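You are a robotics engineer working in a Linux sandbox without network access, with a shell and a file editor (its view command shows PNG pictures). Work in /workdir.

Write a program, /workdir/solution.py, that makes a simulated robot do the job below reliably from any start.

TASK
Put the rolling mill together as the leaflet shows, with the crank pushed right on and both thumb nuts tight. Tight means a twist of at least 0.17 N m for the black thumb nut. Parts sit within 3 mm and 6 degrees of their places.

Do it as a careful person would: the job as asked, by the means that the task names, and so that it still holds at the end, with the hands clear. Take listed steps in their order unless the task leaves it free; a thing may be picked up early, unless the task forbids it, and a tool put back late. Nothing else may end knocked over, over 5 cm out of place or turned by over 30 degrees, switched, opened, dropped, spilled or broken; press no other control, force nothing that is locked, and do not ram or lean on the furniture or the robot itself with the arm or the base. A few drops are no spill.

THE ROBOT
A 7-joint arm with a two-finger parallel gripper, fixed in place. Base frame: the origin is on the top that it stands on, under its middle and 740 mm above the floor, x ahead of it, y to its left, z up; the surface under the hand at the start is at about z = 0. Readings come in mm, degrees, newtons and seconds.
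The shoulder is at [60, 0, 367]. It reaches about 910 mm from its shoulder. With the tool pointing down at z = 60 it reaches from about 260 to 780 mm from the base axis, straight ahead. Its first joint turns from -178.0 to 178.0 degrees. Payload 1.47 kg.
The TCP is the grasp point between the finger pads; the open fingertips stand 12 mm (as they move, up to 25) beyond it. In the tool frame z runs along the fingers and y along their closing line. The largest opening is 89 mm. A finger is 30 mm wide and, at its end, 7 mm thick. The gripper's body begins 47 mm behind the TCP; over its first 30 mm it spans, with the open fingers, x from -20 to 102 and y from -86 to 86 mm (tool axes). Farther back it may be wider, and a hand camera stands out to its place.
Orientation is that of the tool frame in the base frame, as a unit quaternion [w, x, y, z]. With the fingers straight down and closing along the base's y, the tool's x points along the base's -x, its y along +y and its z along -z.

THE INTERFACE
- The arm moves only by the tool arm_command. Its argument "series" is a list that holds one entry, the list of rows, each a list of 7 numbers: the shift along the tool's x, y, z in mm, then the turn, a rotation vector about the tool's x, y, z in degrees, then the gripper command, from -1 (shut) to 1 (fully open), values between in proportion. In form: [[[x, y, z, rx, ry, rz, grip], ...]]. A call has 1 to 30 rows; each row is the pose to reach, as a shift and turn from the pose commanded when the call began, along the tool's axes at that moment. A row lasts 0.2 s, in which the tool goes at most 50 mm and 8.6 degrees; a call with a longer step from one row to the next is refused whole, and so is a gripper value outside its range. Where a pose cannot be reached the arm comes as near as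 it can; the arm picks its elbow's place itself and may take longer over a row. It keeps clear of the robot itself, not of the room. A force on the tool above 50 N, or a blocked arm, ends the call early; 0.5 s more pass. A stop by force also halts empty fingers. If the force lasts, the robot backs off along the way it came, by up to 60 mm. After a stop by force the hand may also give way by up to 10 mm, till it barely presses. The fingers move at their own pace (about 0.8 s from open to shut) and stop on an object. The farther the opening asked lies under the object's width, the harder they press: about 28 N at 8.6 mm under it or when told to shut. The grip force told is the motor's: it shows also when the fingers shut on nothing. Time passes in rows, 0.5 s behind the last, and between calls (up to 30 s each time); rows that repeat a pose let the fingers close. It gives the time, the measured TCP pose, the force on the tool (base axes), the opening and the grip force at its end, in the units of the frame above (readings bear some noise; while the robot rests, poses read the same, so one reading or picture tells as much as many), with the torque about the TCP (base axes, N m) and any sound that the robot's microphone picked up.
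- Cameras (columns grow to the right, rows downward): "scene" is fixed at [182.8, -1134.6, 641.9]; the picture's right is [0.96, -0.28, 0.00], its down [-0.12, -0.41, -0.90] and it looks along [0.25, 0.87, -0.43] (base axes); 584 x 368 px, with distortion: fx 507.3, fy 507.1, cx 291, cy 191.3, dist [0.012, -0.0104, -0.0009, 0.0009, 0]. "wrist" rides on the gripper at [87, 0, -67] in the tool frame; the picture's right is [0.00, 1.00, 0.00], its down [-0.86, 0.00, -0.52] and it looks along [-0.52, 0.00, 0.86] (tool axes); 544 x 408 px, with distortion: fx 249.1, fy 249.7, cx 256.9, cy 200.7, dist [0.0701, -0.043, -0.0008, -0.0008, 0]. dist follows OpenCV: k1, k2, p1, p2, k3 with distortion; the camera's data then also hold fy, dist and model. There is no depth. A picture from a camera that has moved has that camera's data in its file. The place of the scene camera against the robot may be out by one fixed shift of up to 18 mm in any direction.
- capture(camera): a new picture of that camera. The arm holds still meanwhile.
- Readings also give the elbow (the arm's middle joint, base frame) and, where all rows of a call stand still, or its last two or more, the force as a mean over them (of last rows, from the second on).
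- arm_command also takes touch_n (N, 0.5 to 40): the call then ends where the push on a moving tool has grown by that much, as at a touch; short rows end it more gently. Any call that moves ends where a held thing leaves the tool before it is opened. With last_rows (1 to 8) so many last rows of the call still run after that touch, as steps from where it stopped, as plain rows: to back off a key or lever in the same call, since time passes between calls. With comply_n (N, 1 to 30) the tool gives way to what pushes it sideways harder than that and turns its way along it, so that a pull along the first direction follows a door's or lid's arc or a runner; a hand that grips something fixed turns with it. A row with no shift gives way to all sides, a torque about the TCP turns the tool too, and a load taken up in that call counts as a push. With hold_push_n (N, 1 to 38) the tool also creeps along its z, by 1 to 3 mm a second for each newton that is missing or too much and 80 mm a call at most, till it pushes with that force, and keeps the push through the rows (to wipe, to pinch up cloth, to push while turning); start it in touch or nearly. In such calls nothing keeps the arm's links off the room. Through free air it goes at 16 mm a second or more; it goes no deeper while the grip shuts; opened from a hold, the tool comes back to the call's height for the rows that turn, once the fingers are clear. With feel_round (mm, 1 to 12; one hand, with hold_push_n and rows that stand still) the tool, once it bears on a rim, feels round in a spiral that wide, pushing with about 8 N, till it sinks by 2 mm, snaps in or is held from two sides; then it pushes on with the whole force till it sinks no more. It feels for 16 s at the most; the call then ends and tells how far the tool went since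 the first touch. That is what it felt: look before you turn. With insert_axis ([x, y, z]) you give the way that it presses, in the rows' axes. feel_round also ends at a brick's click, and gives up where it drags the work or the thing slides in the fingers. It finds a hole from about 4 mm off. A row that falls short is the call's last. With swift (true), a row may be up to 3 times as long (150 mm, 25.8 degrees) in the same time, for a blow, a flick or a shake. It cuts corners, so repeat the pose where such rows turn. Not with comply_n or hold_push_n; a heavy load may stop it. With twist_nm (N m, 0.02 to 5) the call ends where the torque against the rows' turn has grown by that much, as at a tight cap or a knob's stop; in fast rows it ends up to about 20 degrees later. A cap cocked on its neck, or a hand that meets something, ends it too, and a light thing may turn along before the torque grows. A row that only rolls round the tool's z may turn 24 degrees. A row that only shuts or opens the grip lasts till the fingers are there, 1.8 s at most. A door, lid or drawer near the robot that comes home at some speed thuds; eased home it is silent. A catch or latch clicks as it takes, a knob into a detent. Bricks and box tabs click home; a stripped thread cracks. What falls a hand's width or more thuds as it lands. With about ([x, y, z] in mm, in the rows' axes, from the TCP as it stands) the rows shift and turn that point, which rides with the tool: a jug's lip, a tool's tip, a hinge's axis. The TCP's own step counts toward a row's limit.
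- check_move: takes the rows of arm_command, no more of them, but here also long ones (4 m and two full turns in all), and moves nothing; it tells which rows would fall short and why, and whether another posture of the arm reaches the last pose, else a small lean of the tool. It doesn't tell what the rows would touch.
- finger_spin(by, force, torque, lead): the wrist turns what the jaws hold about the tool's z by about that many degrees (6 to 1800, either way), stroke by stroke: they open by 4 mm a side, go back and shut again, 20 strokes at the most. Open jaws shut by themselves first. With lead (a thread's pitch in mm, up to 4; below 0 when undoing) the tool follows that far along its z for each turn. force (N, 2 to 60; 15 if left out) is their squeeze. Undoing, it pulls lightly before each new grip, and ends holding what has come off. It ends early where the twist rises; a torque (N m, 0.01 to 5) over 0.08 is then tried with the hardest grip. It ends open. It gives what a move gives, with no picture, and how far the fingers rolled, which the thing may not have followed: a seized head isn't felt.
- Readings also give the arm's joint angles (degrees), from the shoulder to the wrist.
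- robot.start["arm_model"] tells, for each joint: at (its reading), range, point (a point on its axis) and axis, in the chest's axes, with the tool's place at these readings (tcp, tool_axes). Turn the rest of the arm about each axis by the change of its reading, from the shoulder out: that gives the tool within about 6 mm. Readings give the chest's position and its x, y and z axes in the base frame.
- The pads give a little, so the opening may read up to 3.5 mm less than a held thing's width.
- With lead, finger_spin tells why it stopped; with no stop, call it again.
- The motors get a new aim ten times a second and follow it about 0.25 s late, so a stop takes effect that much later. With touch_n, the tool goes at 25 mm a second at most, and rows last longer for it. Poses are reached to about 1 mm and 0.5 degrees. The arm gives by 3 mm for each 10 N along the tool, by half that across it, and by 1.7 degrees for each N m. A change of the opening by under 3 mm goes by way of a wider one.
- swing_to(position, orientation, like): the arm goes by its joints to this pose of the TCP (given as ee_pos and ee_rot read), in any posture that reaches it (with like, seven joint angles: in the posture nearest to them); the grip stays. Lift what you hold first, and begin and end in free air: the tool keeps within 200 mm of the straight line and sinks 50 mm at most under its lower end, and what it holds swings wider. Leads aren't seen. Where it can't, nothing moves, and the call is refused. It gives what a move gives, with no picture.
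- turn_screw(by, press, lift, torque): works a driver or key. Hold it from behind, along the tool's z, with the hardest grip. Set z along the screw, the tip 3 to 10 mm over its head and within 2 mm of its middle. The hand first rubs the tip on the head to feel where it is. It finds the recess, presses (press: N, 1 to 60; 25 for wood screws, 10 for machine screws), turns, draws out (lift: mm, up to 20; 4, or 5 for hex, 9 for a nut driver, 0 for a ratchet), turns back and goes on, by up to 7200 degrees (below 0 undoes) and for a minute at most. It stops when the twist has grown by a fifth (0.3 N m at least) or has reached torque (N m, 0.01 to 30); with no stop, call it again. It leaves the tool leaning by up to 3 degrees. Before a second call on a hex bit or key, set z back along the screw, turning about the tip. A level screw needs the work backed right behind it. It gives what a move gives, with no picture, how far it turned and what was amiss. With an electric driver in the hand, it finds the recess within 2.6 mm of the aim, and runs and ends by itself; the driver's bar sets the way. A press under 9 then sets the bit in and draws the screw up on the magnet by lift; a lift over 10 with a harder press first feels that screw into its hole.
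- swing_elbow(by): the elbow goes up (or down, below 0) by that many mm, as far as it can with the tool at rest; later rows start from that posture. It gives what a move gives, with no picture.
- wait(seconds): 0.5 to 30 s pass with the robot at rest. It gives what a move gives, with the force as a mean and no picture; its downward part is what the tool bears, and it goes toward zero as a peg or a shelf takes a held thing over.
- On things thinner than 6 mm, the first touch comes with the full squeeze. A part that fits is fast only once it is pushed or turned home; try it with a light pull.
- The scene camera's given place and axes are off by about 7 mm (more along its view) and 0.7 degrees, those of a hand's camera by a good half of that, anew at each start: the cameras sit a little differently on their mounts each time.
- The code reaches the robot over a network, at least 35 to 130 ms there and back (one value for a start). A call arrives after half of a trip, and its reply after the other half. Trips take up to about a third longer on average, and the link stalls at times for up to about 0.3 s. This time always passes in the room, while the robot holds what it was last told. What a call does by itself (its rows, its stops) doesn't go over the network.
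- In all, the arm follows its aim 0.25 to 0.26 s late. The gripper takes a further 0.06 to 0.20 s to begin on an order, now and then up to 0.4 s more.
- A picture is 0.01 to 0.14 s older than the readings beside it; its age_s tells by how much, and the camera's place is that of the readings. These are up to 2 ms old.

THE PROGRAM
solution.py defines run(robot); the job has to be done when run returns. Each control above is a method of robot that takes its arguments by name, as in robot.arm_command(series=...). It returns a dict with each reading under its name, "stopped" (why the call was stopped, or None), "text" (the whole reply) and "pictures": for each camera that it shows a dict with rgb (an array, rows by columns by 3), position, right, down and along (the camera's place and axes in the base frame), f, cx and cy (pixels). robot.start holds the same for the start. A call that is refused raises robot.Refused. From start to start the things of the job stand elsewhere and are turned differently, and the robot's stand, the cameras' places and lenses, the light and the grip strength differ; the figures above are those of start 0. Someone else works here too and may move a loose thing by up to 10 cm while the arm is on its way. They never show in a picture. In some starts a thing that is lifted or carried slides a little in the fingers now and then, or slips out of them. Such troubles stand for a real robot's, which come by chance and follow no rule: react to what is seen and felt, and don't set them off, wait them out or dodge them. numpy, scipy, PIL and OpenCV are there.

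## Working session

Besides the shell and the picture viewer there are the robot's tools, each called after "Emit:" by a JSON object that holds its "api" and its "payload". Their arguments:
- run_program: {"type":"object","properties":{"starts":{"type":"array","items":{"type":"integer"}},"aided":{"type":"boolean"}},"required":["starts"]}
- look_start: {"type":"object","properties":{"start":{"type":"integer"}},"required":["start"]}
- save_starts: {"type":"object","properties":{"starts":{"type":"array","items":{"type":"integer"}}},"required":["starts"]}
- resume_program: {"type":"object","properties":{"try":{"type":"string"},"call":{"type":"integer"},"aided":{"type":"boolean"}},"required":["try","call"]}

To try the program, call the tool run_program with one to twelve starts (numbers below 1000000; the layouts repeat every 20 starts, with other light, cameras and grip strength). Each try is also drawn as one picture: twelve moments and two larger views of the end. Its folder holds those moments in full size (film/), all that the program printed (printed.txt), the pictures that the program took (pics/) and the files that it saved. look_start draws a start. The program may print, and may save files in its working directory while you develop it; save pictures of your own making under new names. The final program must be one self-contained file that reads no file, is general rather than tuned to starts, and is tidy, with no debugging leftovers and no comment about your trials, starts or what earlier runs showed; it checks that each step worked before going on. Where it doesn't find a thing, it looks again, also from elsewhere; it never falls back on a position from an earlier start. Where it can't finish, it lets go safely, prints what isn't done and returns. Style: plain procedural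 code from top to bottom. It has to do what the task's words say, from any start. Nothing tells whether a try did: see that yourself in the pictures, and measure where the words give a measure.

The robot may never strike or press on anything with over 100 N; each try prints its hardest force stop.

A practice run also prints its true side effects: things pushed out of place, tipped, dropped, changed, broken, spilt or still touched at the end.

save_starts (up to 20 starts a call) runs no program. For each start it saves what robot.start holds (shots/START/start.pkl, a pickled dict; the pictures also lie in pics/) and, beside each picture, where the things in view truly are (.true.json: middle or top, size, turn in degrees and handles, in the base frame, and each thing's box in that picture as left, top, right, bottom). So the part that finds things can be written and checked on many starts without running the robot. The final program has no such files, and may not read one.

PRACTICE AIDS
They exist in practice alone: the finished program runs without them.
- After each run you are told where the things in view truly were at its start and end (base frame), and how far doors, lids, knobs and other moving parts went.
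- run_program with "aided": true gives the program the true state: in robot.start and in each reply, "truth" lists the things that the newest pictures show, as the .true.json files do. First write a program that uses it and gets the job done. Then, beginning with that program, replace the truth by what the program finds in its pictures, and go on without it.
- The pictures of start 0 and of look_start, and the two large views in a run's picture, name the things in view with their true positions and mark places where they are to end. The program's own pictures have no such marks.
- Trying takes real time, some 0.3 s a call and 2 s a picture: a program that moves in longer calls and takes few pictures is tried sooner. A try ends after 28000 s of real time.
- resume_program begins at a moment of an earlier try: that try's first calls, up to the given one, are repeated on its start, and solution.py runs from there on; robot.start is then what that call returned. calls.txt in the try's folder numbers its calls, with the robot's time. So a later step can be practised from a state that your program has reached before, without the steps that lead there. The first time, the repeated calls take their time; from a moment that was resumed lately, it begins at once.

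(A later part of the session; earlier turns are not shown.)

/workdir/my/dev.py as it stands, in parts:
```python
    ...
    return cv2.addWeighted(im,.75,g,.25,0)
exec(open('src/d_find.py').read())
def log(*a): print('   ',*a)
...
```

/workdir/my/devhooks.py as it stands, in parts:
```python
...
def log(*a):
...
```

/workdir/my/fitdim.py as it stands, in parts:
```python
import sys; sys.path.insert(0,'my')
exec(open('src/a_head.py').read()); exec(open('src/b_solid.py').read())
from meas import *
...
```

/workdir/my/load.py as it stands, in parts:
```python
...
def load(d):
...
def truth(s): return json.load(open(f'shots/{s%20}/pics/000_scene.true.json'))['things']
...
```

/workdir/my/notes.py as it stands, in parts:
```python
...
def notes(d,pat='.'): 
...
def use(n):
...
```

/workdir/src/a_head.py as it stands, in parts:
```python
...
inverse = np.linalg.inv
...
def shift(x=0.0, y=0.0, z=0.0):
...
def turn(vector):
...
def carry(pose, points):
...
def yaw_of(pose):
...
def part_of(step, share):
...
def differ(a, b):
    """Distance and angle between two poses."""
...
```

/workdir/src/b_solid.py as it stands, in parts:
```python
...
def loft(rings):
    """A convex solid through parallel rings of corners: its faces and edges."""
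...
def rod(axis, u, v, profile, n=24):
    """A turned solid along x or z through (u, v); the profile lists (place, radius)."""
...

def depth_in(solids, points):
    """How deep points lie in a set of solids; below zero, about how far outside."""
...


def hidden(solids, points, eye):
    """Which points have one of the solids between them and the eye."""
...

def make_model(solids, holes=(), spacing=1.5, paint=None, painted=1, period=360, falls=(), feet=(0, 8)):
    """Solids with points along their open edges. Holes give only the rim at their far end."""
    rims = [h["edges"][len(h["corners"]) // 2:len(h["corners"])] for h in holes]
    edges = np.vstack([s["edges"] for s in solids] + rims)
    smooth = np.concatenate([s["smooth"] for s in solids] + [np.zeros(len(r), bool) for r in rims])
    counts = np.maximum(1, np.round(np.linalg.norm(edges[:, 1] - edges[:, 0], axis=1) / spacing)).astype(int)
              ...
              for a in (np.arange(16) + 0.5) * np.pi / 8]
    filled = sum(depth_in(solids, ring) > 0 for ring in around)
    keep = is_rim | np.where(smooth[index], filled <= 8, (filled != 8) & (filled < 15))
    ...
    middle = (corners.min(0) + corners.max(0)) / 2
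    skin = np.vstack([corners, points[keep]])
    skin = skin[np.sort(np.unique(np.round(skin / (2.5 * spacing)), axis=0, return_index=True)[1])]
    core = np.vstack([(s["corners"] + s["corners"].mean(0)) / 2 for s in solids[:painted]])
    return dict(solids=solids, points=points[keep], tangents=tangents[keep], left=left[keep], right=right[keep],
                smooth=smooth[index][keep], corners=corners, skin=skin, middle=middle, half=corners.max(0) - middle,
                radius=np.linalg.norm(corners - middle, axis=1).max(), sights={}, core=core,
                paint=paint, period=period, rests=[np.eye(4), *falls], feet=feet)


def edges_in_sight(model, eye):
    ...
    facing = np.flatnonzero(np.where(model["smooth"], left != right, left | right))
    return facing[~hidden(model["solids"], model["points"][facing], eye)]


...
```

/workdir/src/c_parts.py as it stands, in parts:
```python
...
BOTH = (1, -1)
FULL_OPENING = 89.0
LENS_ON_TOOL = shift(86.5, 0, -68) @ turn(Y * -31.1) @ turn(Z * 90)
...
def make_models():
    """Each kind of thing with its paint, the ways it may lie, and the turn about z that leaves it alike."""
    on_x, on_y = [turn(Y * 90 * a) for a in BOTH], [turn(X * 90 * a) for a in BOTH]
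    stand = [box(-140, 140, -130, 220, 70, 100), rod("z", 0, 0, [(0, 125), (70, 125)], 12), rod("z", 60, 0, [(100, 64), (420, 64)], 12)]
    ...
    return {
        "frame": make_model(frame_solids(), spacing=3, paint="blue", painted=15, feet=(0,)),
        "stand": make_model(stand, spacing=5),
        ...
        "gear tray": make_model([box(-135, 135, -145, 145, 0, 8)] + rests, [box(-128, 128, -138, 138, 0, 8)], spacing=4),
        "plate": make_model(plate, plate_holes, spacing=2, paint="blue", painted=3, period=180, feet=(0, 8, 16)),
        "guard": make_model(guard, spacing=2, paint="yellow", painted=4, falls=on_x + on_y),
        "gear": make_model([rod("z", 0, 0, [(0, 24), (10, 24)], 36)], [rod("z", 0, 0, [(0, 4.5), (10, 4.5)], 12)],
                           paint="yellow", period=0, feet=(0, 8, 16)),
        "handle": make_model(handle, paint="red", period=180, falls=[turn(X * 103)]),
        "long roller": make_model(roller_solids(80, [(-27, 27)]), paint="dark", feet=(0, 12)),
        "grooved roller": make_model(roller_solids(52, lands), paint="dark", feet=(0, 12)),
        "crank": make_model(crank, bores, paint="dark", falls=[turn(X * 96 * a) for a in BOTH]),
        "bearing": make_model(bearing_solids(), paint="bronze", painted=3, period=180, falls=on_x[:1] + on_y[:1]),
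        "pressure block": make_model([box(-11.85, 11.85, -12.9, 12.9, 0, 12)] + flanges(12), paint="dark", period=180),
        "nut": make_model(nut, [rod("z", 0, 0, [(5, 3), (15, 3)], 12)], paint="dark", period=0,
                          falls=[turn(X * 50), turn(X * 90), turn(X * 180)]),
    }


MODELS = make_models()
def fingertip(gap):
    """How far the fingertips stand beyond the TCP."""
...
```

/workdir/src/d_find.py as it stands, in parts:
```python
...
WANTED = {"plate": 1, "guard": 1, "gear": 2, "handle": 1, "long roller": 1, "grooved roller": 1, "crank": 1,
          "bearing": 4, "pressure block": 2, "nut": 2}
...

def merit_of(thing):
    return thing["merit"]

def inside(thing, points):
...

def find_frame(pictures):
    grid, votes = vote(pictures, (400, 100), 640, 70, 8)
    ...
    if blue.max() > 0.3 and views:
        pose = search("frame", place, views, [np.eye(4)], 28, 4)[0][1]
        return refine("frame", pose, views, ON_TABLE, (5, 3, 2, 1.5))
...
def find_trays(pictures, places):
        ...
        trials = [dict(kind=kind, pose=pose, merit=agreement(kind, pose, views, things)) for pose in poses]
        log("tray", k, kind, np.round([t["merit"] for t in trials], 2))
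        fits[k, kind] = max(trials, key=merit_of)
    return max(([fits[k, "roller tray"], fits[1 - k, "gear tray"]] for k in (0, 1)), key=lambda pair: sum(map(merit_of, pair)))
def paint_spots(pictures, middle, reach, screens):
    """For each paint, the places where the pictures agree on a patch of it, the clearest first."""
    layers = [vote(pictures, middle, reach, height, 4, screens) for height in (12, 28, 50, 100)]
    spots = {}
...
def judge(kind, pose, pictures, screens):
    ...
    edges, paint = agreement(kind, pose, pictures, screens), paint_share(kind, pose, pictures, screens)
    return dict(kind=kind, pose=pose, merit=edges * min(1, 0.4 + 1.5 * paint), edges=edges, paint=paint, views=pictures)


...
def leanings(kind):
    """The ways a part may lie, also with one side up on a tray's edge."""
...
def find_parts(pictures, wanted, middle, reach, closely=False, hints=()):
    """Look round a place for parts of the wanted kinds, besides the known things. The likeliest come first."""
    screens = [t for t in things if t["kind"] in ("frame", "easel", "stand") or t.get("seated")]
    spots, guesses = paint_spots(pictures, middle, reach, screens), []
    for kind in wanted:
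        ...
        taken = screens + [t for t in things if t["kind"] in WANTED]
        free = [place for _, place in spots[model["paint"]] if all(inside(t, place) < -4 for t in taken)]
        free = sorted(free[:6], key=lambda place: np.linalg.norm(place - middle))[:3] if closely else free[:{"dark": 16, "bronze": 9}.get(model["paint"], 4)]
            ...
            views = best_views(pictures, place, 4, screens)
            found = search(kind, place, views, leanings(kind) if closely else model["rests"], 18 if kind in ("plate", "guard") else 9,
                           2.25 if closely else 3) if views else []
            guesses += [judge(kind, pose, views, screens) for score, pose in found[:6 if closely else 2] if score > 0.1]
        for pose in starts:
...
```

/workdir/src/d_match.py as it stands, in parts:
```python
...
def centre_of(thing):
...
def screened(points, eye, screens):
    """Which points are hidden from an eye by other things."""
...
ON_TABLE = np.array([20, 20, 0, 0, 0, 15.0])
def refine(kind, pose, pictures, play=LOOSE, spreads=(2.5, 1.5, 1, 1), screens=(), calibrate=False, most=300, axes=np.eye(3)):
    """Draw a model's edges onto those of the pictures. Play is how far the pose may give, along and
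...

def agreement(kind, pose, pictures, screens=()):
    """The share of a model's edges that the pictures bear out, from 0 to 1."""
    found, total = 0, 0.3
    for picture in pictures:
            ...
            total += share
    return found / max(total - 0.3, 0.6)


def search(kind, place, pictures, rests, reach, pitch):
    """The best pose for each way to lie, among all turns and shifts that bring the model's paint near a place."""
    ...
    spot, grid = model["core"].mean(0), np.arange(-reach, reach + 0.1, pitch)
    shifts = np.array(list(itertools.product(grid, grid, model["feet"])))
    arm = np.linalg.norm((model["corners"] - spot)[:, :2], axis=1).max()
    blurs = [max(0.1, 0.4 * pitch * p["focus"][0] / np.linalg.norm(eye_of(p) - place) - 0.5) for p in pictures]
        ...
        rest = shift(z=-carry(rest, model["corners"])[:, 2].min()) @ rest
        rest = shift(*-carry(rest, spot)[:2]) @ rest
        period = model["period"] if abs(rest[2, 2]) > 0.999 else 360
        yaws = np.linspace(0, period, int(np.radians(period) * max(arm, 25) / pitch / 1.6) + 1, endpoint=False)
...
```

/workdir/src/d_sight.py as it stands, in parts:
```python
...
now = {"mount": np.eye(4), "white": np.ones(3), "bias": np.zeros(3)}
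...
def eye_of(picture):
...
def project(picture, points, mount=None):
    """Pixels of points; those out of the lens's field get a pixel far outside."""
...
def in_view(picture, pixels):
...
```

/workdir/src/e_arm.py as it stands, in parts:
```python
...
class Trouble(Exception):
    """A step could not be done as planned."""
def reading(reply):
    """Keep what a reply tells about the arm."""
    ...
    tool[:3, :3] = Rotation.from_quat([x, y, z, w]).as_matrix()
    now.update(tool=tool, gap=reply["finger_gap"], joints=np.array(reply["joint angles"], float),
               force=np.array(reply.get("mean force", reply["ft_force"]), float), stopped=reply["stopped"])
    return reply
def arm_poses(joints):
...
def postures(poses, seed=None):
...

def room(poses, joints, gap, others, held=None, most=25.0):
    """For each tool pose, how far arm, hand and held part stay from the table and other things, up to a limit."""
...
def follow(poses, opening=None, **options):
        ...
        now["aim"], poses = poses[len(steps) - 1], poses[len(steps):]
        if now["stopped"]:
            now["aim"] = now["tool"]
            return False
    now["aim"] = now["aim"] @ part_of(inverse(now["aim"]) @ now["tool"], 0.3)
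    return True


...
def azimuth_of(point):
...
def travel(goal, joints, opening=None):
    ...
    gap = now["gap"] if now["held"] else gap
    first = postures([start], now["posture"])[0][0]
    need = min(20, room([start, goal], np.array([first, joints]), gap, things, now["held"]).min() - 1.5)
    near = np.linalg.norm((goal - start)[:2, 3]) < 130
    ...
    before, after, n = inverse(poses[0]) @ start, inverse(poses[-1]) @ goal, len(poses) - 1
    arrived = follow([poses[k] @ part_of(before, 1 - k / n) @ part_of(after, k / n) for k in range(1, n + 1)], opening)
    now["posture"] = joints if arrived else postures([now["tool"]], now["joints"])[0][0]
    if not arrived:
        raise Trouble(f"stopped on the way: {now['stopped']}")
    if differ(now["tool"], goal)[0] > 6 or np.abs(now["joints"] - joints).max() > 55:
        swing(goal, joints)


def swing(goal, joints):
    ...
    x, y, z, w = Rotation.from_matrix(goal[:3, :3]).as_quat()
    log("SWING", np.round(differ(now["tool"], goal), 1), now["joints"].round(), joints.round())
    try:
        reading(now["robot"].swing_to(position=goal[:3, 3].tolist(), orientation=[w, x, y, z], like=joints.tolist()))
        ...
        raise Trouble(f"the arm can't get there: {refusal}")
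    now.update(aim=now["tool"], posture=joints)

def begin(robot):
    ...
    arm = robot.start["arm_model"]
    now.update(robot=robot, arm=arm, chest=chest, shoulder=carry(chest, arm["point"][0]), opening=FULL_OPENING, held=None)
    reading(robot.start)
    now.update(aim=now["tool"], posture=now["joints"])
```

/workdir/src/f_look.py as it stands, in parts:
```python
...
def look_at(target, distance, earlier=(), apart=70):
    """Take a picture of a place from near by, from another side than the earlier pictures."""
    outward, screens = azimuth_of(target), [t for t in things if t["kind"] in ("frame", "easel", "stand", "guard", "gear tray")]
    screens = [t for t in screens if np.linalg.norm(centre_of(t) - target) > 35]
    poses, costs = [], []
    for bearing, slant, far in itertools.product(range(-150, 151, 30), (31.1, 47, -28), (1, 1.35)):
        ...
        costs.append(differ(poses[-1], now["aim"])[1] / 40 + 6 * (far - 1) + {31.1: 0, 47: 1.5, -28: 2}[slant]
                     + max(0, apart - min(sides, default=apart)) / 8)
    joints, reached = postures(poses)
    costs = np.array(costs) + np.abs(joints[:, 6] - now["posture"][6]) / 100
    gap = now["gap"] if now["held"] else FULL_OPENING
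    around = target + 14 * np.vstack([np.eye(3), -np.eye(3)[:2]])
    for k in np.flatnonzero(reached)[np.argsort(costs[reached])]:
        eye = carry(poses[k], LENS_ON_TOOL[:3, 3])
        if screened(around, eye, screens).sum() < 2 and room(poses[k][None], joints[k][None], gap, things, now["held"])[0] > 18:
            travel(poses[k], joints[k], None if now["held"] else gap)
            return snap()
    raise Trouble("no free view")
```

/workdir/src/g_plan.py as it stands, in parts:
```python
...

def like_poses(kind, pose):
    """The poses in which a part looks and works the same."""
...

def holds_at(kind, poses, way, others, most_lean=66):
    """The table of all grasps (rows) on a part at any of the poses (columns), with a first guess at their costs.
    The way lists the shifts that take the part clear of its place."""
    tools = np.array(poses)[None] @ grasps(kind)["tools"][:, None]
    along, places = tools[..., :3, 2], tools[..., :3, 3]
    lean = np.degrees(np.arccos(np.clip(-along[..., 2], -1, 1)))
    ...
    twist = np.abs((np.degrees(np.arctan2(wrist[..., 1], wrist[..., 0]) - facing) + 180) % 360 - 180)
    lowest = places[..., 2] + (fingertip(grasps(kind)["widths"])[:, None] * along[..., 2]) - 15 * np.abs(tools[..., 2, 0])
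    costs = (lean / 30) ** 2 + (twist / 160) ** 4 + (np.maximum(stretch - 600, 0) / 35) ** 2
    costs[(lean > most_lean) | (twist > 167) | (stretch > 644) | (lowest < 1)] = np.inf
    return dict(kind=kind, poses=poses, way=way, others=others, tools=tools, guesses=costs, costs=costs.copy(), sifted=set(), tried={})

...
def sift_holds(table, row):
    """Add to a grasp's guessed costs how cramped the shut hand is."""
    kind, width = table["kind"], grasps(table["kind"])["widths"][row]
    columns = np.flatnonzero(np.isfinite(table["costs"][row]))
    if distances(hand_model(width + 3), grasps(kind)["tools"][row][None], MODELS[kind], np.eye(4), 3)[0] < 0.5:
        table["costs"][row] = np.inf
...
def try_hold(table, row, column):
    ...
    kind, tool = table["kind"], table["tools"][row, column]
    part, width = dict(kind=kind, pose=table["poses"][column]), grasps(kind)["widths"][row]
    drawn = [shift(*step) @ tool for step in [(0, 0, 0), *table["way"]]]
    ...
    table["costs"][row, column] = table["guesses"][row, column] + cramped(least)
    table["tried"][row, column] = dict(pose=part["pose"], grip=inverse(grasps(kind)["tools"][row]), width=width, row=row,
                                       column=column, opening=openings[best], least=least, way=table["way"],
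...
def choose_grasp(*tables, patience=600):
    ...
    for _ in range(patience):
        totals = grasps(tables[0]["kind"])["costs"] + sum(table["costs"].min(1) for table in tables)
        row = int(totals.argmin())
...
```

View /workdir/my/t.png

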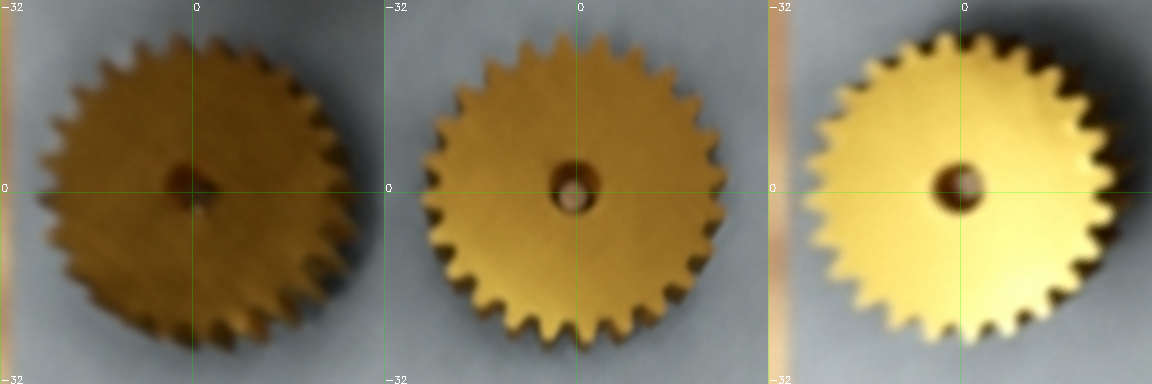

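```bash
cd /workdir; export OMP_NUM_THREADS=1; python3 - <<'EOF'
s=open('src/b_solid.py').read()
s=s.replace('''def depth_in(solids, points):''','''def cog(teeth, root, tip):
    """A gear wheel, 10 high: a disc, and a bar for each pair of opposite teeth."""
    pitch = 360 / teeth
    tooth = [(root, -0.36), (tip, -0.13), (tip, 0.13), (root, 0.36)]
    bars = [[[carry(turn(Z * (side + pitch * (k + 0.375 + aside))), (r, 0, z)) for side in (0, 180) for r, aside in tooth]
             for z in (0, 10)] for k in range(teeth // 2)]
    return [rod("z", 0, 0, [(0, root), (10, root)])] + [loft(bar) for bar in bars]


def depth_in(solids, points):''')
s=s.replace('''def make_model(solids, holes=(), spacing=1.5, paint=None, painted=1, period=360, falls=(), feet=(0, 8)):
    """Solids with points along their open edges. Holes give only the rim at their far end."""
''','''def make_model(solids, holes=(), shown=None, spacing=1.5, paint=None, painted=1, period=360, falls=()):
    """Solids with points along their open edges, or along those of finer solids that are shown in their stead.
    Holes give only the rim at their far end."""
    shown = shown or solids
''')
s=s.replace('''np.vstack([s["edges"] for s in solids] + rims)''','''np.vstack([s["edges"] for s in shown] + rims)''')
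s=s.replace('''np.concatenate([s["smooth"] for s in solids] +''','''np.concatenate([s["smooth"] for s in shown] +''')
s=s.replace("filled = sum(depth_in(solids, ring)","filled = sum(depth_in(shown, ring)")
s=s.replace("skin = np.vstack([corners, points[keep]])","skin = np.vstack([corners, points[keep & (depth_in(solids, points) > -0.1)]])")
s=s.replace("return dict(solids=solids, points","return dict(solids=solids, shown=shown, points")
s=s.replace(", rests=[np.eye(4), *falls], feet=feet)",", rests=[np.eye(4), *falls])")
s=s.replace('''facing[~hidden(model["solids"], model["points"][facing], eye)]''','''facing[~hidden(model["shown"], model["points"][facing], eye)]''')
open('src/b_solid.py','w').write(s)
s=open('src/c_parts.py').read()
for a in (', feet=(0,)',', feet=(0, 8, 16)',', feet=(0, 12)'): s=s.replace(a,'')
s=s.replace('''[rod("z", 0, 0, [(0, 4.5), (10, 4.5)], 12)],
                           paint="yellow", period=0)''','''[rod("z", 0, 0, [(0, 4.5), (10, 4.5)], 12)],
                           cog(24, 22, 25.5), paint="yellow", period=15)''')
open('src/c_parts.py','w').write(s)
EOF
cat > my/g2.py <<'EOF'
exec(open('my/notes.py').read().split("if __name__")[0])
obs=[]
for f,n in notes('runs/018_start11','030[268]_(examine|before)'):
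    p=use(n)
    for c in ([661,74],[721,134]):
        if in_view(p,project(p,np.array([[*c,26.]])))[0] and np.linalg.norm(eye_of(p)-[*c,26])<200: obs.append((p,shift(*c,16)@turn(Z*45)))
def cog2(teeth, root, tip, a,b):
    pitch = 360 / teeth
    tooth = [(root, -a), (tip, -b), (tip, b), (root, a)]
    bars = [[[carry(turn(Z * (side + pitch * (k + 0.375 + aside))), (r, 0, z)) for side in (0, 180) for r, aside in tooth] for z in (0, 10)] for k in range(teeth // 2)]
    return [rod("z", 0, 0, [(0, root), (10, root)])] + [loft(bar) for bar in bars]
def score(root,tip,a,b,hole,show=0):
    MODELS['gear']=make_model([rod("z", 0, 0, [(0, 24), (10, 24)], 36)], [rod("z", 0, 0, [(0, hole), (10, hole)], 12)],cog2(24,root,tip,a,b),paint='yellow',period=15)
    o=[]
    for p,T in obs:
        P=refine('gear',T,[p],ON_TABLE,(2.5,1.5,1,1)); o.append(agreement('gear',P,[p]))
        if show: print((inverse(T)@P)[:2,3].round(1),yaw_of(inverse(T)@P).round(1),o[-1].round(2))
    return np.mean(o)
x=[22,25.5,.36,.13,4.5]; st=[.4,.4,.05,.04,.3]; best=score(*x); print(best)
for it in range(3):
  for i in range(5):
    for s in (1,-1):
        y=list(x); y[i]+=s*st[i]; v=score(*y)
        if v>best: best,x=v,y; break
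  print(best,np.round(x,2))
score(*x,show=1)
EOF
time python3 my/g2.py
```

```text
0.6340157695717236
0.6583647552278784 [22.4  25.5   0.41  0.13  4.2 ]
0.6635603198601366 [22.8  25.5   0.41  0.13  4.2 ]
0.6635603198601366 [22.8  25.5   0.41  0.13  4.2 ]
[-0.3  1. ] -0.9 0.62
[-0.3  0.9] -0.8 0.72
[-0.3  0.6] -0.8 0.64
[-0.2  0.4] -0.8 0.77
[-0.1  0.6] -1.0 0.65
[0.1 0.7] -0.9 0.63
[-0.8  0.4] -1.0 0.6
[-0.8  0.3] -0.8 0.67
real	0m3.160s
user	0m3.124s
sys	0m0.036s
```

```bash
cd /workdir; export OMP_NUM_THREADS=1; cat my/mock.py my/scene.py my/v7.py my/p3.py my/r1.py | head -150
```

```text
"""kinematic mock: exact motion, no pictures"""
class Mock:
    class Refused(Exception): pass
    def __init__(s,n):
        s.start=start(n); w,x,y,z=s.start['ee_rot']; s.T=shift(*s.start['ee_pos']); s.T[:3,:3]=Rotation.from_quat([x,y,z,w]).as_matrix(); s.q=np.array(s.start['joint angles']); s.t=0; s.gap=89.; s.n=0
    def rep(s):
        x,y,z,w=Rotation.from_matrix(s.T[:3,:3]).as_quat(); s.n+=1
        return {'stopped':None,'text':'','clock':s.t,'ee_pos':s.T[:3,3].tolist(),'ee_rot':[w,x,y,z],'ft_force':[0,0,0],'ft_torque':[0,0,0],'finger_gap':s.gap,'joint angles':s.q.tolist()}
    def arm_command(s,series,**o):
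        T0=s.T; assert 1<=len(series[0])<=30
        for r in series[0]:
            T=T0@shift(*r[:3])@turn(np.array(r[3:6])); d,a=differ(s.T,T); assert d<=50 and a<=8.6,(d,a); s.T=T; s.t+=.2; s.gap=44.5*(r[6]+1)
            s.q=postures([T],s.q)[0][0]
        s.t+=.6; return s.rep()
    def swing_to(s,position,orientation,like):
        w,x,y,z=orientation; s.T=shift(*position); s.T[:3,:3]=Rotation.from_quat([x,y,z,w]).as_matrix(); s.q=np.array(like); s.t+=4; return s.rep()
    def capture(s,camera):
        p=dict(s.start['pictures']['wrist']); L=s.T@LENS_ON_TOOL; p['position']=L[:3,3]; p['right'],p['down'],p['along']=L[:3,:3].T; return {'pictures':{'wrist':p}}
"""approximate scenes from truth for planner tests"""
def truth_pose(kind,x):
    m=MODELS[kind]; t=x['tilt']; R=turn(Z*x['yaw'])
    if t>60 and 'roller' not in kind: R=R@(m['rests'][1] if kind!='nut' else turn(X*90))
    T=shift(*x['centre'])@R@shift(*-m['middle'])
    low=carry(T,m['corners'])[:,2].min()
    return shift(z=max(0,-low))@T
def truth_scene(s):
    reset(); inv={v:k for k,v in NAMES.items()}
    for x in truth(s):
        k=inv[x['name']]; things.append(dict(kind=k,pose=truth_pose(k,x),merit=1))
exec(open('my/dev.py').read())
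s=int(sys.argv[1]); P=calibrated(s); things.append(dict(kind='frame',pose=find_frame(P))); find_fixtures(P)
F=[t for t in find_parts(P,WANTED,things[1]['pose'][:2,3],560) if not t['spare']]; keep=things[1:]; reset()
r=Mock(s); begin(r); t=time.time(); take_posture(); print(r.t); survey(); print(r.t,time.time()-t); things+=keep; close=[]
for _ in range(4): close.append(look_at(centre_of(things[1]),260,close,85)); print(round(r.t,1),r.T[:3,3].round(),r.q.round(),round(time.time()-t,1))
things+=F
for f in sorted(F,key=lambda t: azimuth_of(centre_of(t))):
    a=look_at(centre_of(f),200); b=look_at(centre_of(f),170,[a]); print(f['kind'],round(r.t,1),r.T[:3,3].round(),r.q.round(),round(time.time()-t,1))
exec(open('my/dev.py').read()); exec(open('my/m_mech.py').read())
import pickle
for s in map(int,sys.argv[1:]):
    begin(Mock(s)); truth_scene(s); F=things[1]['pose']; print('start',s)
    if s==1:
        L=pickle.load(open('runs/013_start10/log.pkl','rb'))
    d=f'runs/013_start{s}'; L=pickle.load(open(d+'/log.pkl','rb')); things.extend(t for t in L['things'] if t['kind'] in('easel','gear tray','roller tray'))
    for step in STEPS:
        k=step['kind']; c=[t for t in things if t['kind']==k and not t.get('seated')]
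        if not c: things.append(dict(kind=k,pose=F@step['place'],seated=True)); continue
        part=c[0]
        for hop in range(3):
            t0=time.time()
            try: (a,b),direct=plan_move(part,step)
            except Trouble as e: print('  ',k,e); break
            def d(e): T=e['pose']@inverse(e['grip']); return f"lean {angle_between(T[:3,2],-Z):.0f} room {e['least']:.1f}"
            if not direct or hop or a['cost']>4 or time.time()-t0>3: print(f"  {k:15} {direct} cost {a['cost']:.1f} w{a['width']} | {d(a)} | {d(b)} {b['pose'][:3,3].round()} {time.time()-t0:.1f}s")
            part['pose']=b['pose']
            if direct: break
        part.update(pose=F@step['place'],seated=True)
exec(open('my/dev.py').read())
def scene(d,n0=1,n1=None):
    f=glob.glob(d+'/state_0_*.pkl')
    if f: L=pickle.load(open(f[0],'rb')); now['mount']=L['now']['mount']; P=[make_picture(p,88.8) for p in load(d)[:17]]
    else: L=pickle.load(open(d+'/log.pkl','rb')); now['mount']=L['mount']; P=[make_picture(p,88.8) for p in load(d)[:22]]
    now['white']=white_of(P[:2]); things[:]=[t for t in L['things'] if t['kind'] not in WANTED]
    return P[1:],L
if __name__=='__main__':
  for d,s in (('runs/014_start11',11),('runs/013_start10',10),('runs/013_start16',16)):
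    P,L=scene(d); tr=truth(s)
    for name,tray in (('roller','roller tray'),('gear','gear tray')):
        T=known(tray)['pose']
        for x in tr:
            if name in x['name'] and 'guard' not in x['name']:
                k={v:k for k,v in NAMES.items()}[x['name']]; Q=inverse(T)@truth_pose(k,x); print(x['name'],Q[:3,3].round(1),round(yaw_of(Q)))
    T=known('roller tray')['pose']
    for y in (100,35):
        V=best_views(P,carry(T,[0,y,28]),4,[t for t in things if 'tray' not in t['kind']])
        print(y,[f"{k[:2]}{a} {g['merit']:.2f}/{g['edges']:.2f}" for k in('long roller','grooved roller') for a in(0,180) for g in [judge(k,T@shift(0,y,28)@turn(Z*a),V,things)]])
```

```bash
cd /workdir; export OMP_NUM_THREADS=1; cat > my/q.py <<'EOF'
exec(open('my/load.py').read())
for s in range(20):
    if s==17: continue
    print(s,[(x['name'].split()[-1][:5]+x['name'].split()[0][:2],x['tilt'],x['centre'][2]) for x in truth(s) if x['tilt']>3], [round(v) for v in truth(s)[0]['centre'][:2]],truth(s)[0]['yaw'])
print(truth(0)[-1])
EOF
python3 my/q.py; cat my/load.py
```

```text
0 [('rollelo', 11, 28.0), ('rollegr', 11, 28.0), ('guardye', 90, 9.0), ('platemi', 11, 26.0), ('handlre', 102, 12.0)] [527, 38] 48.0
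1 [('blockbr', 27, 19.0), ('rollelo', 11, 28.0), ('rollegr', 11, 28.0)] [414, 136] -42.0
2 [('rollelo', 11, 28.0), ('rollegr', 11, 28.0)] [525, 56] 48.0
3 [('rollelo', 11, 28.0), ('blockst', 20, 12.0), ('rollegr', 11, 28.0), ('crankro', 81, 23.0)] [513, 50] 52.0
4 [('rollelo', 11, 28.0), ('rollegr', 11, 28.0), ('handlre', 102, 12.0)] [586, 13] -27.0
5 [('blockbr', 20, 20.0), ('blockbr', 18, 21.0), ('rollelo', 11, 28.0), ('blockst', 13, 11.0), ('rollegr', 11, 28.0), ('guardye', 90, 13.0)] [518, -30] 64.0
6 [('rollelo', 11, 28.0), ('rollegr', 11, 28.0)] [449, 122] 50.0
7 [('rollelo', 11, 28.0), ('rollegr', 11, 28.0)] [566, -20] 121.0
8 [('rollelo', 11, 28.0), ('blockst', 15, 11.0), ('rollegr', 11, 28.0)] [408, 129] -154.0
9 [('blockbr', 18, 20.0), ('blockbr', 22, 22.0), ('rollelo', 11, 28.0), ('rollegr', 11, 28.0)] [467, 97] -94.0
10 [('blockbr', 23, 19.0), ('rollelo', 11, 28.0), ('rollegr', 11, 28.0), ('nutbl', 90, 12.0)] [442, 138] -142.0
11 [('blockbr', 15, 20.0), ('blockbr', 24, 19.0), ('blockbr', 18, 20.0), ('rollelo', 11, 28.0), ('rollegr', 11, 28.0)] [482, 2] 47.0
12 [('blockbr', 16, 20.0), ('rollelo', 11, 28.0), ('rollegr', 11, 28.0), ('platemi', 5, 16.0)] [256, 412] 84.0
13 [('blockbr', 90, 12.0), ('rollelo', 11, 28.0), ('rollegr', 11, 28.0), ('platemi', 6, 19.0)] [481, 45] 21.0
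14 [('blockbr', 90, 12.0), ('blockbr', 17, 21.0), ('rollelo', 11, 28.0), ('rollegr', 11, 28.0)] [254, 395] -154.0
15 [('blockbr', 18, 21.0), ('rollelo', 11, 28.0), ('blockst', 26, 13.0), ('rollegr', 11, 28.0), ('platemi', 5, 27.0), ('nutbl', 49, 10.0)] [475, 105] -67.0
16 [('blockbr', 90, 12.0), ('rollelo', 11, 28.0), ('rollegr', 11, 28.0), ('blockst', 17, 11.0), ('guardye', 90, 14.0)] [488, -32] 147.0
18 [('blockbr', 25, 19.0), ('rollelo', 11, 28.0), ('blockst', 20, 10.0), ('rollegr', 11, 28.0), ('blockst', 23, 10.0), ('guardye', 81, 19.0)] [549, 31] 34.0
19 [('blockbr', 90, 12.0), ('rollelo', 11, 28.0), ('rollegr', 11, 28.0), ('crankro', 81, 23.0)] [509, 25] 59.0
{'name': 'black thumb nut', 'centre': [638.0, -5.0, 8.0], 'size': [25.0, 25.0, 15.0], 'yaw': -97.0, 'tilt': 0, 'foot_top_z': [0.0, 15.0], 'box': [331, 209, 340, 217]}
import sys,glob,pickle,json,time
sys.path.insert(0,'/workdir/my')
import numpy as np, cv2
from geo import loadpic
from mont import mont
def survey_dir(s): return 'runs/011_start0' if s==0 else f'runs/012_start{s}'
def load(d):
    F=sorted(glob.glob(d+'/pics/*wrist.png'))
    return [loadpic(f) for f in F]
def truth(s): return json.load(open(f'shots/{s%20}/pics/000_scene.true.json'))['things']
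def start(s): return pickle.load(open(f'shots/{s%20}/start.pkl','rb'))
```

```bash
cd /workdir; python3 - <<'EOF'
def sub(f,*pairs):
    s=open(f).read()
    for a,b in pairs:
        assert s.count(a)==1,(f,a,s.count(a))
        s=s.replace(a,b)
    open(f,'w').write(s)
sub('src/b_solid.py',("tooth = [(root, -0.36), (tip, -0.13), (tip, 0.13), (root, 0.36)]","tooth = [(root, -0.4), (tip, -0.13), (tip, 0.13), (root, 0.4)]"),("k + 0.375 + aside","k + 0.35 + aside"))
sub('src/c_parts.py',('[rod("z", 0, 0, [(0, 4.5), (10, 4.5)], 12)],\n                           cog(24, 22, 25.5)','[rod("z", 0, 0, [(0, 4.3), (10, 4.3)], 12)],\n                           cog(24, 22.6, 25.5)'),
 ('falls=on_x[:1] + on_y[:1]),','falls=[on_x[0], on_y[0], over]),'),
 ('paint="dark", period=180),','paint="dark", period=180,\n                                     falls=[on_x[0], on_y[0]]),'),
 ('turn(X * 90), turn(X * 180)]','on_y[0], over]'),
 ('on_x, on_y = [turn(Y * 90 * a) for a in BOTH], [turn(X * 90 * a) for a in BOTH]','on_x, on_y, over = [turn(Y * 90 * a) for a in BOTH], [turn(X * 90 * a) for a in BOTH], turn(X * 180)'),
 ('paint="blue", painted=3, period=180),','paint="blue", painted=3, period=180, falls=[turn(X * 165)]),'),
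 ('falls=[turn(X * 96 * a) for a in BOTH]),','falls=[turn(X * 96 * a) for a in BOTH] + [turn(Y * -80)]),'))
sub('src/d_match.py',
 ('def agreement(kind, pose, pictures, screens=()):\n    """The share of a model\'s edges that the pictures bear out, from 0 to 1."""\n    found, total = 0, 0.3',
  'def agreement(kind, pose, pictures, screens=(), least=0.6):\n    """The share of a model\'s edges that the pictures bear out, from 0 to 1; less if they show under a least part of it."""\n    found, total = 0, 0'),
 ('return found / max(total - 0.3, 0.6)','return found / max(total, least)'),
 ('def search(kind, place, pictures, rests, reach, pitch):','def search(kind, place, pictures, rests, floors, reach, pitch):'),
 ('''    shifts = np.array(list(itertools.product(grid, grid, model["feet"])))
''',''),
 ('''        rest = shift(*-carry(rest, spot)[:2]) @ rest
''','''        misses = np.abs(floors + carry(rest, spot)[2] - place[2])
        feet = floors[misses < misses.min() + 25]
        shifts = np.array(list(itertools.product(grid, grid, feet - feet[0])))
        rest = shift(*-carry(rest, spot)[:2], feet[0]) @ rest
'''))
sub('src/d_find.py',
 ('def find_frame(pictures):','''def fixed_things():
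    return [thing for thing in things if thing["kind"] not in WANTED or thing.get("seated")]


def floors_for(kind, place):
    """The heights at which a part may rest near a place: on the table, a tray or the mill."""
    heights = {0, 8, 12} if "roller" in kind else {0, 8}
    for thing in fixed_things():
        here = carry(inverse(thing["pose"]), place)[:2]
        heights |= {round(thing["pose"][2, 3] + solid["high"][2]) for solid in MODELS[thing["kind"]]["solids"]
                    if np.all((here > solid["low"][:2] - 15) & (here < solid["high"][:2] + 15))}
    return np.array(sorted(heights))


def find_frame(pictures):'''),
 ('[np.eye(4)], 28, 4)','[np.eye(4)], np.zeros(1), 28, 4)'),
 ('for height in (12, 28, 50, 100)]','for height in (12, 28, 50, 100, 142)]'),
 ('''        log("tray", k, kind, np.round([t["merit"] for t in trials], 2))
''','''        log("tray", k, kind, np.round([t["merit"] for t in trials], 2))  #dev
'''),
 ('''    return dict(kind=kind, pose=pose, merit=edges * min(1, 0.4 + 1.5 * paint), edges=edges, paint=paint, views=pictures)
''','''    thing = dict(kind=kind, pose=pose, merit=edges * min(1, 0.4 + 1.5 * paint), views=pictures, sure=False)
    thing.update(edges=edges, paint=paint)  #dev
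    thing["merit"] -= 0.1 * sum(k == kind and np.linalg.norm(place - centre_of(thing)) < 15 for k, place in failures)
    return thing
'''),
 ('''def merit_of(thing):''','''failures = []


def merit_of(thing):'''),
 (''')]}


failures''',''')]}
failures'''),
 ('''    screens = [t for t in things if t["kind"] in ("frame", "easel", "stand") or t.get("seated")]
''','''    screens = [t for t in fixed_things() if "tray" not in t["kind"]]
'''),
 ('''if all(inside(t, place) < -4 for t in taken)]''','''if all(inside(t, place) < (0 if closely else -4) for t in taken)]'''),
 ('''            found = search(kind, place, views, leanings(kind) if closely else model["rests"], 18 if kind in ("plate", "guard") else 9,
                           2.25 if closely else 3) if views else []
''','''            rests, pitch = (leanings(kind), 2.25) if closely else (model["rests"], 3)
            found = views and search(kind, place, views, rests, floors_for(kind, place), 18 if kind in ("plate", "guard") else 9, pitch)
'''))
sub('src/e_arm.py',
 ('''        if now["stopped"]:
            now["aim"] = now["tool"]
            return False
    now["aim"] = now["aim"] @ part_of(inverse(now["aim"]) @ now["tool"], 0.3)
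    return True
''','''        slipped = now["held"] and abs(now["gap"] - now["held"]["gap"]) > 4
        if now["stopped"] or slipped or "hold_push_n" in options:
            now["aim"] = now["tool"]
        if slipped:
            raise Trouble("it slipped in the fingers or out of them")
        if now["stopped"]:
            return False
    now["aim"] = now["aim"] @ part_of(inverse(now["aim"]) @ now["tool"], 0.3)
    return True
'''),
 ('''    arrived = follow([poses[k] @ part_of(before, 1 - k / n) @ part_of(after, k / n) for k in range(1, n + 1)], opening)
    now["posture"] = joints if arrived else postures([now["tool"]], now["joints"])[0][0]
    if not arrived:
        raise Trouble(f"stopped on the way: {now['stopped']}")
    if differ(now["tool"], goal)[0] > 6 or np.abs(now["joints"] - joints).max() > 55:
        swing(goal, joints)
''','''    if not follow([poses[k] @ part_of(before, 1 - k / n) @ part_of(after, k / n) for k in range(1, n + 1)], opening):
        raise Trouble(f"stopped on the way: {now['stopped']}")
    if differ(now["tool"], goal)[0] > 6:
        swing(goal, joints)
    sag = arm_poses(joints[None])[1][0, 3, 2] - now["elbow"][2]
    if sag > 30:
        reading(now["robot"].swing_elbow(by=float(sag)))
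        log(f"  ELBOW {sag:.0f} -> {arm_poses(joints[None])[1][0, 3, 2] - now['elbow'][2]:.0f} {np.round(differ(now['tool'], goal), 1)} {now['stopped']}")  #dev
'''),
 ('''    first = postures([start], now["posture"])[0][0]
''','''    first = posture_at(start)
'''),
 ('''def room(poses''','''def posture_at(pose):
    """The elbow-up posture for a pose that the arm has reached, with the wrist turned the way it is."""
    joints = postures([pose])[0][0]
    joints[6] += 360 * round((now["joints"][[0, 2, 4, 6]] - joints[[0, 2, 4, 6]]) @ (-1, -1, 0, 1) / 360)
    return postures([pose], joints)[0][0]


def room(poses'''),
 ('''joints=np.array(reply["joint angles"], float),
''','''joints=np.array(reply["joint angles"], float), elbow=reply["elbow"],
'''),
 ('''    log("SWING", np.round(differ(now["tool"], goal), 1), now["joints"].round(), joints.round())
''','''    log("SWING", np.round(differ(now["tool"], goal), 1), now["joints"].round(), joints.round())  #dev
'''),
 ('now.update(aim=now["tool"], posture=joints)','now["aim"] = now["tool"]'),
 ('now.update(aim=now["tool"], posture=now["joints"])','now["aim"] = now["tool"]'),
 ('opening=FULL_OPENING, held=None)','opening=FULL_OPENING, held=None, retreat=[])'))
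sub('src/f_look.py',
 ('''    outward, screens = azimuth_of(target), [t for t in things if t["kind"] in ("frame", "easel", "stand", "guard", "gear tray")]
    screens = [t for t in screens if np.linalg.norm(centre_of(t) - target) > 35]
''','''    outward, screens = azimuth_of(target), [t for t in things if np.linalg.norm(centre_of(t) - target) > 12]
    around = target + 14 * np.vstack([np.eye(3), -np.eye(3)[:2]])
'''),
 ('''+ max(0, apart - min(sides, default=apart)) / 8)''','''+ max(0, apart - min(sides, default=apart)) / 8 + 2 * screened(around, lens[:3, 3], screens).sum())'''),
 ('now["posture"][6]','posture_at(now["aim"])[6]'),
 ('''    around = target + 14 * np.vstack([np.eye(3), -np.eye(3)[:2]])
    for k in''','''    for k in'''),
 ('''        eye = carry(poses[k], LENS_ON_TOOL[:3, 3])
        if screened(around, eye, screens).sum() < 2 and room(''','''        if room('''),
 ('''    raise Trouble("no free view")
''','''    raise Trouble("no free view")


def views_of(place, count, distance, apart):
    """Pictures of a place from several sides."""
    views = []
    for _ in range(count):
        views.append(look_at(place, distance, views, apart))
    return views
'''))
sub('src/g_plan.py',
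 ('def holds_at(kind, poses, way, others, most_lean=66):\n    """The table of all grasps (rows)','def holds_at(kind, poses, way, others, choice=None):\n    """The table of a choice of grasps (rows)'),
 ('''    tools = np.array(poses)[None] @ grasps(kind)["tools"][:, None]
''','''    sifted, choice = ({0}, choice) if choice else (set(), grasps(kind))
    tools = np.array(poses)[None] @ choice["tools"][:, None]
'''),
 ('fingertip(grasps(kind)["widths"])','fingertip(choice["widths"])'),
 ('(lean > most_lean)','(lean > 66)'),
 ('others=others, tools=tools, guesses=costs, costs=costs.copy(), sifted=set(), tried={})','others=others, choice=choice, tools=tools, guesses=costs,\n                costs=costs.copy(), sifted=sifted, tried={})'),
 ('kind, width = table["kind"], grasps(table["kind"])["widths"][row]','kind, width = table["kind"], table["choice"]["widths"][row]'),
 ('grasps(kind)["tools"][row][None]','table["choice"]["tools"][row][None]'),
 ('pose=table["poses"][column]), grasps(kind)["widths"][row]','pose=table["poses"][column]), table["choice"]["widths"][row]'),
 ('grip=inverse(grasps(kind)["tools"][row]), width=width, row=row,','grip=inverse(table["choice"]["tools"][row]), width=width,'),
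 ('totals = grasps(tables[0]["kind"])["costs"] +','totals = tables[0]["choice"]["costs"] +'),
 ('def like_poses(kind, pose):','''def one_grasp(tool, width):
    return dict(tools=tool[None], widths=np.array([width]), costs=np.zeros(1))


def like_poses(kind, pose):'''))
EOF
sed -n 1,20p src/d_find.py
```

```text
# ----------------------------------------------------------------- finding

WANTED = {"plate": 1, "guard": 1, "gear": 2, "handle": 1, "long roller": 1, "grooved roller": 1, "crank": 1,
          "bearing": 4, "pressure block": 2, "nut": 2}
BERTHS = {"roller tray": [(kind, shift(0, y, 28) @ turn(Z * yaw)) for kind in ("long roller", "grooved roller") for y in (34, 99) for yaw in (0, 180)],
          "gear tray": [("gear", shift(x, -40, 16)) for x in (-85, 0)]}
failures = []


def merit_of(thing):
    return thing["merit"]


def inside(thing, points):
    return depth_in(MODELS[thing["kind"]]["solids"], carry(inverse(thing["pose"]), points))


def fixed_things():
```

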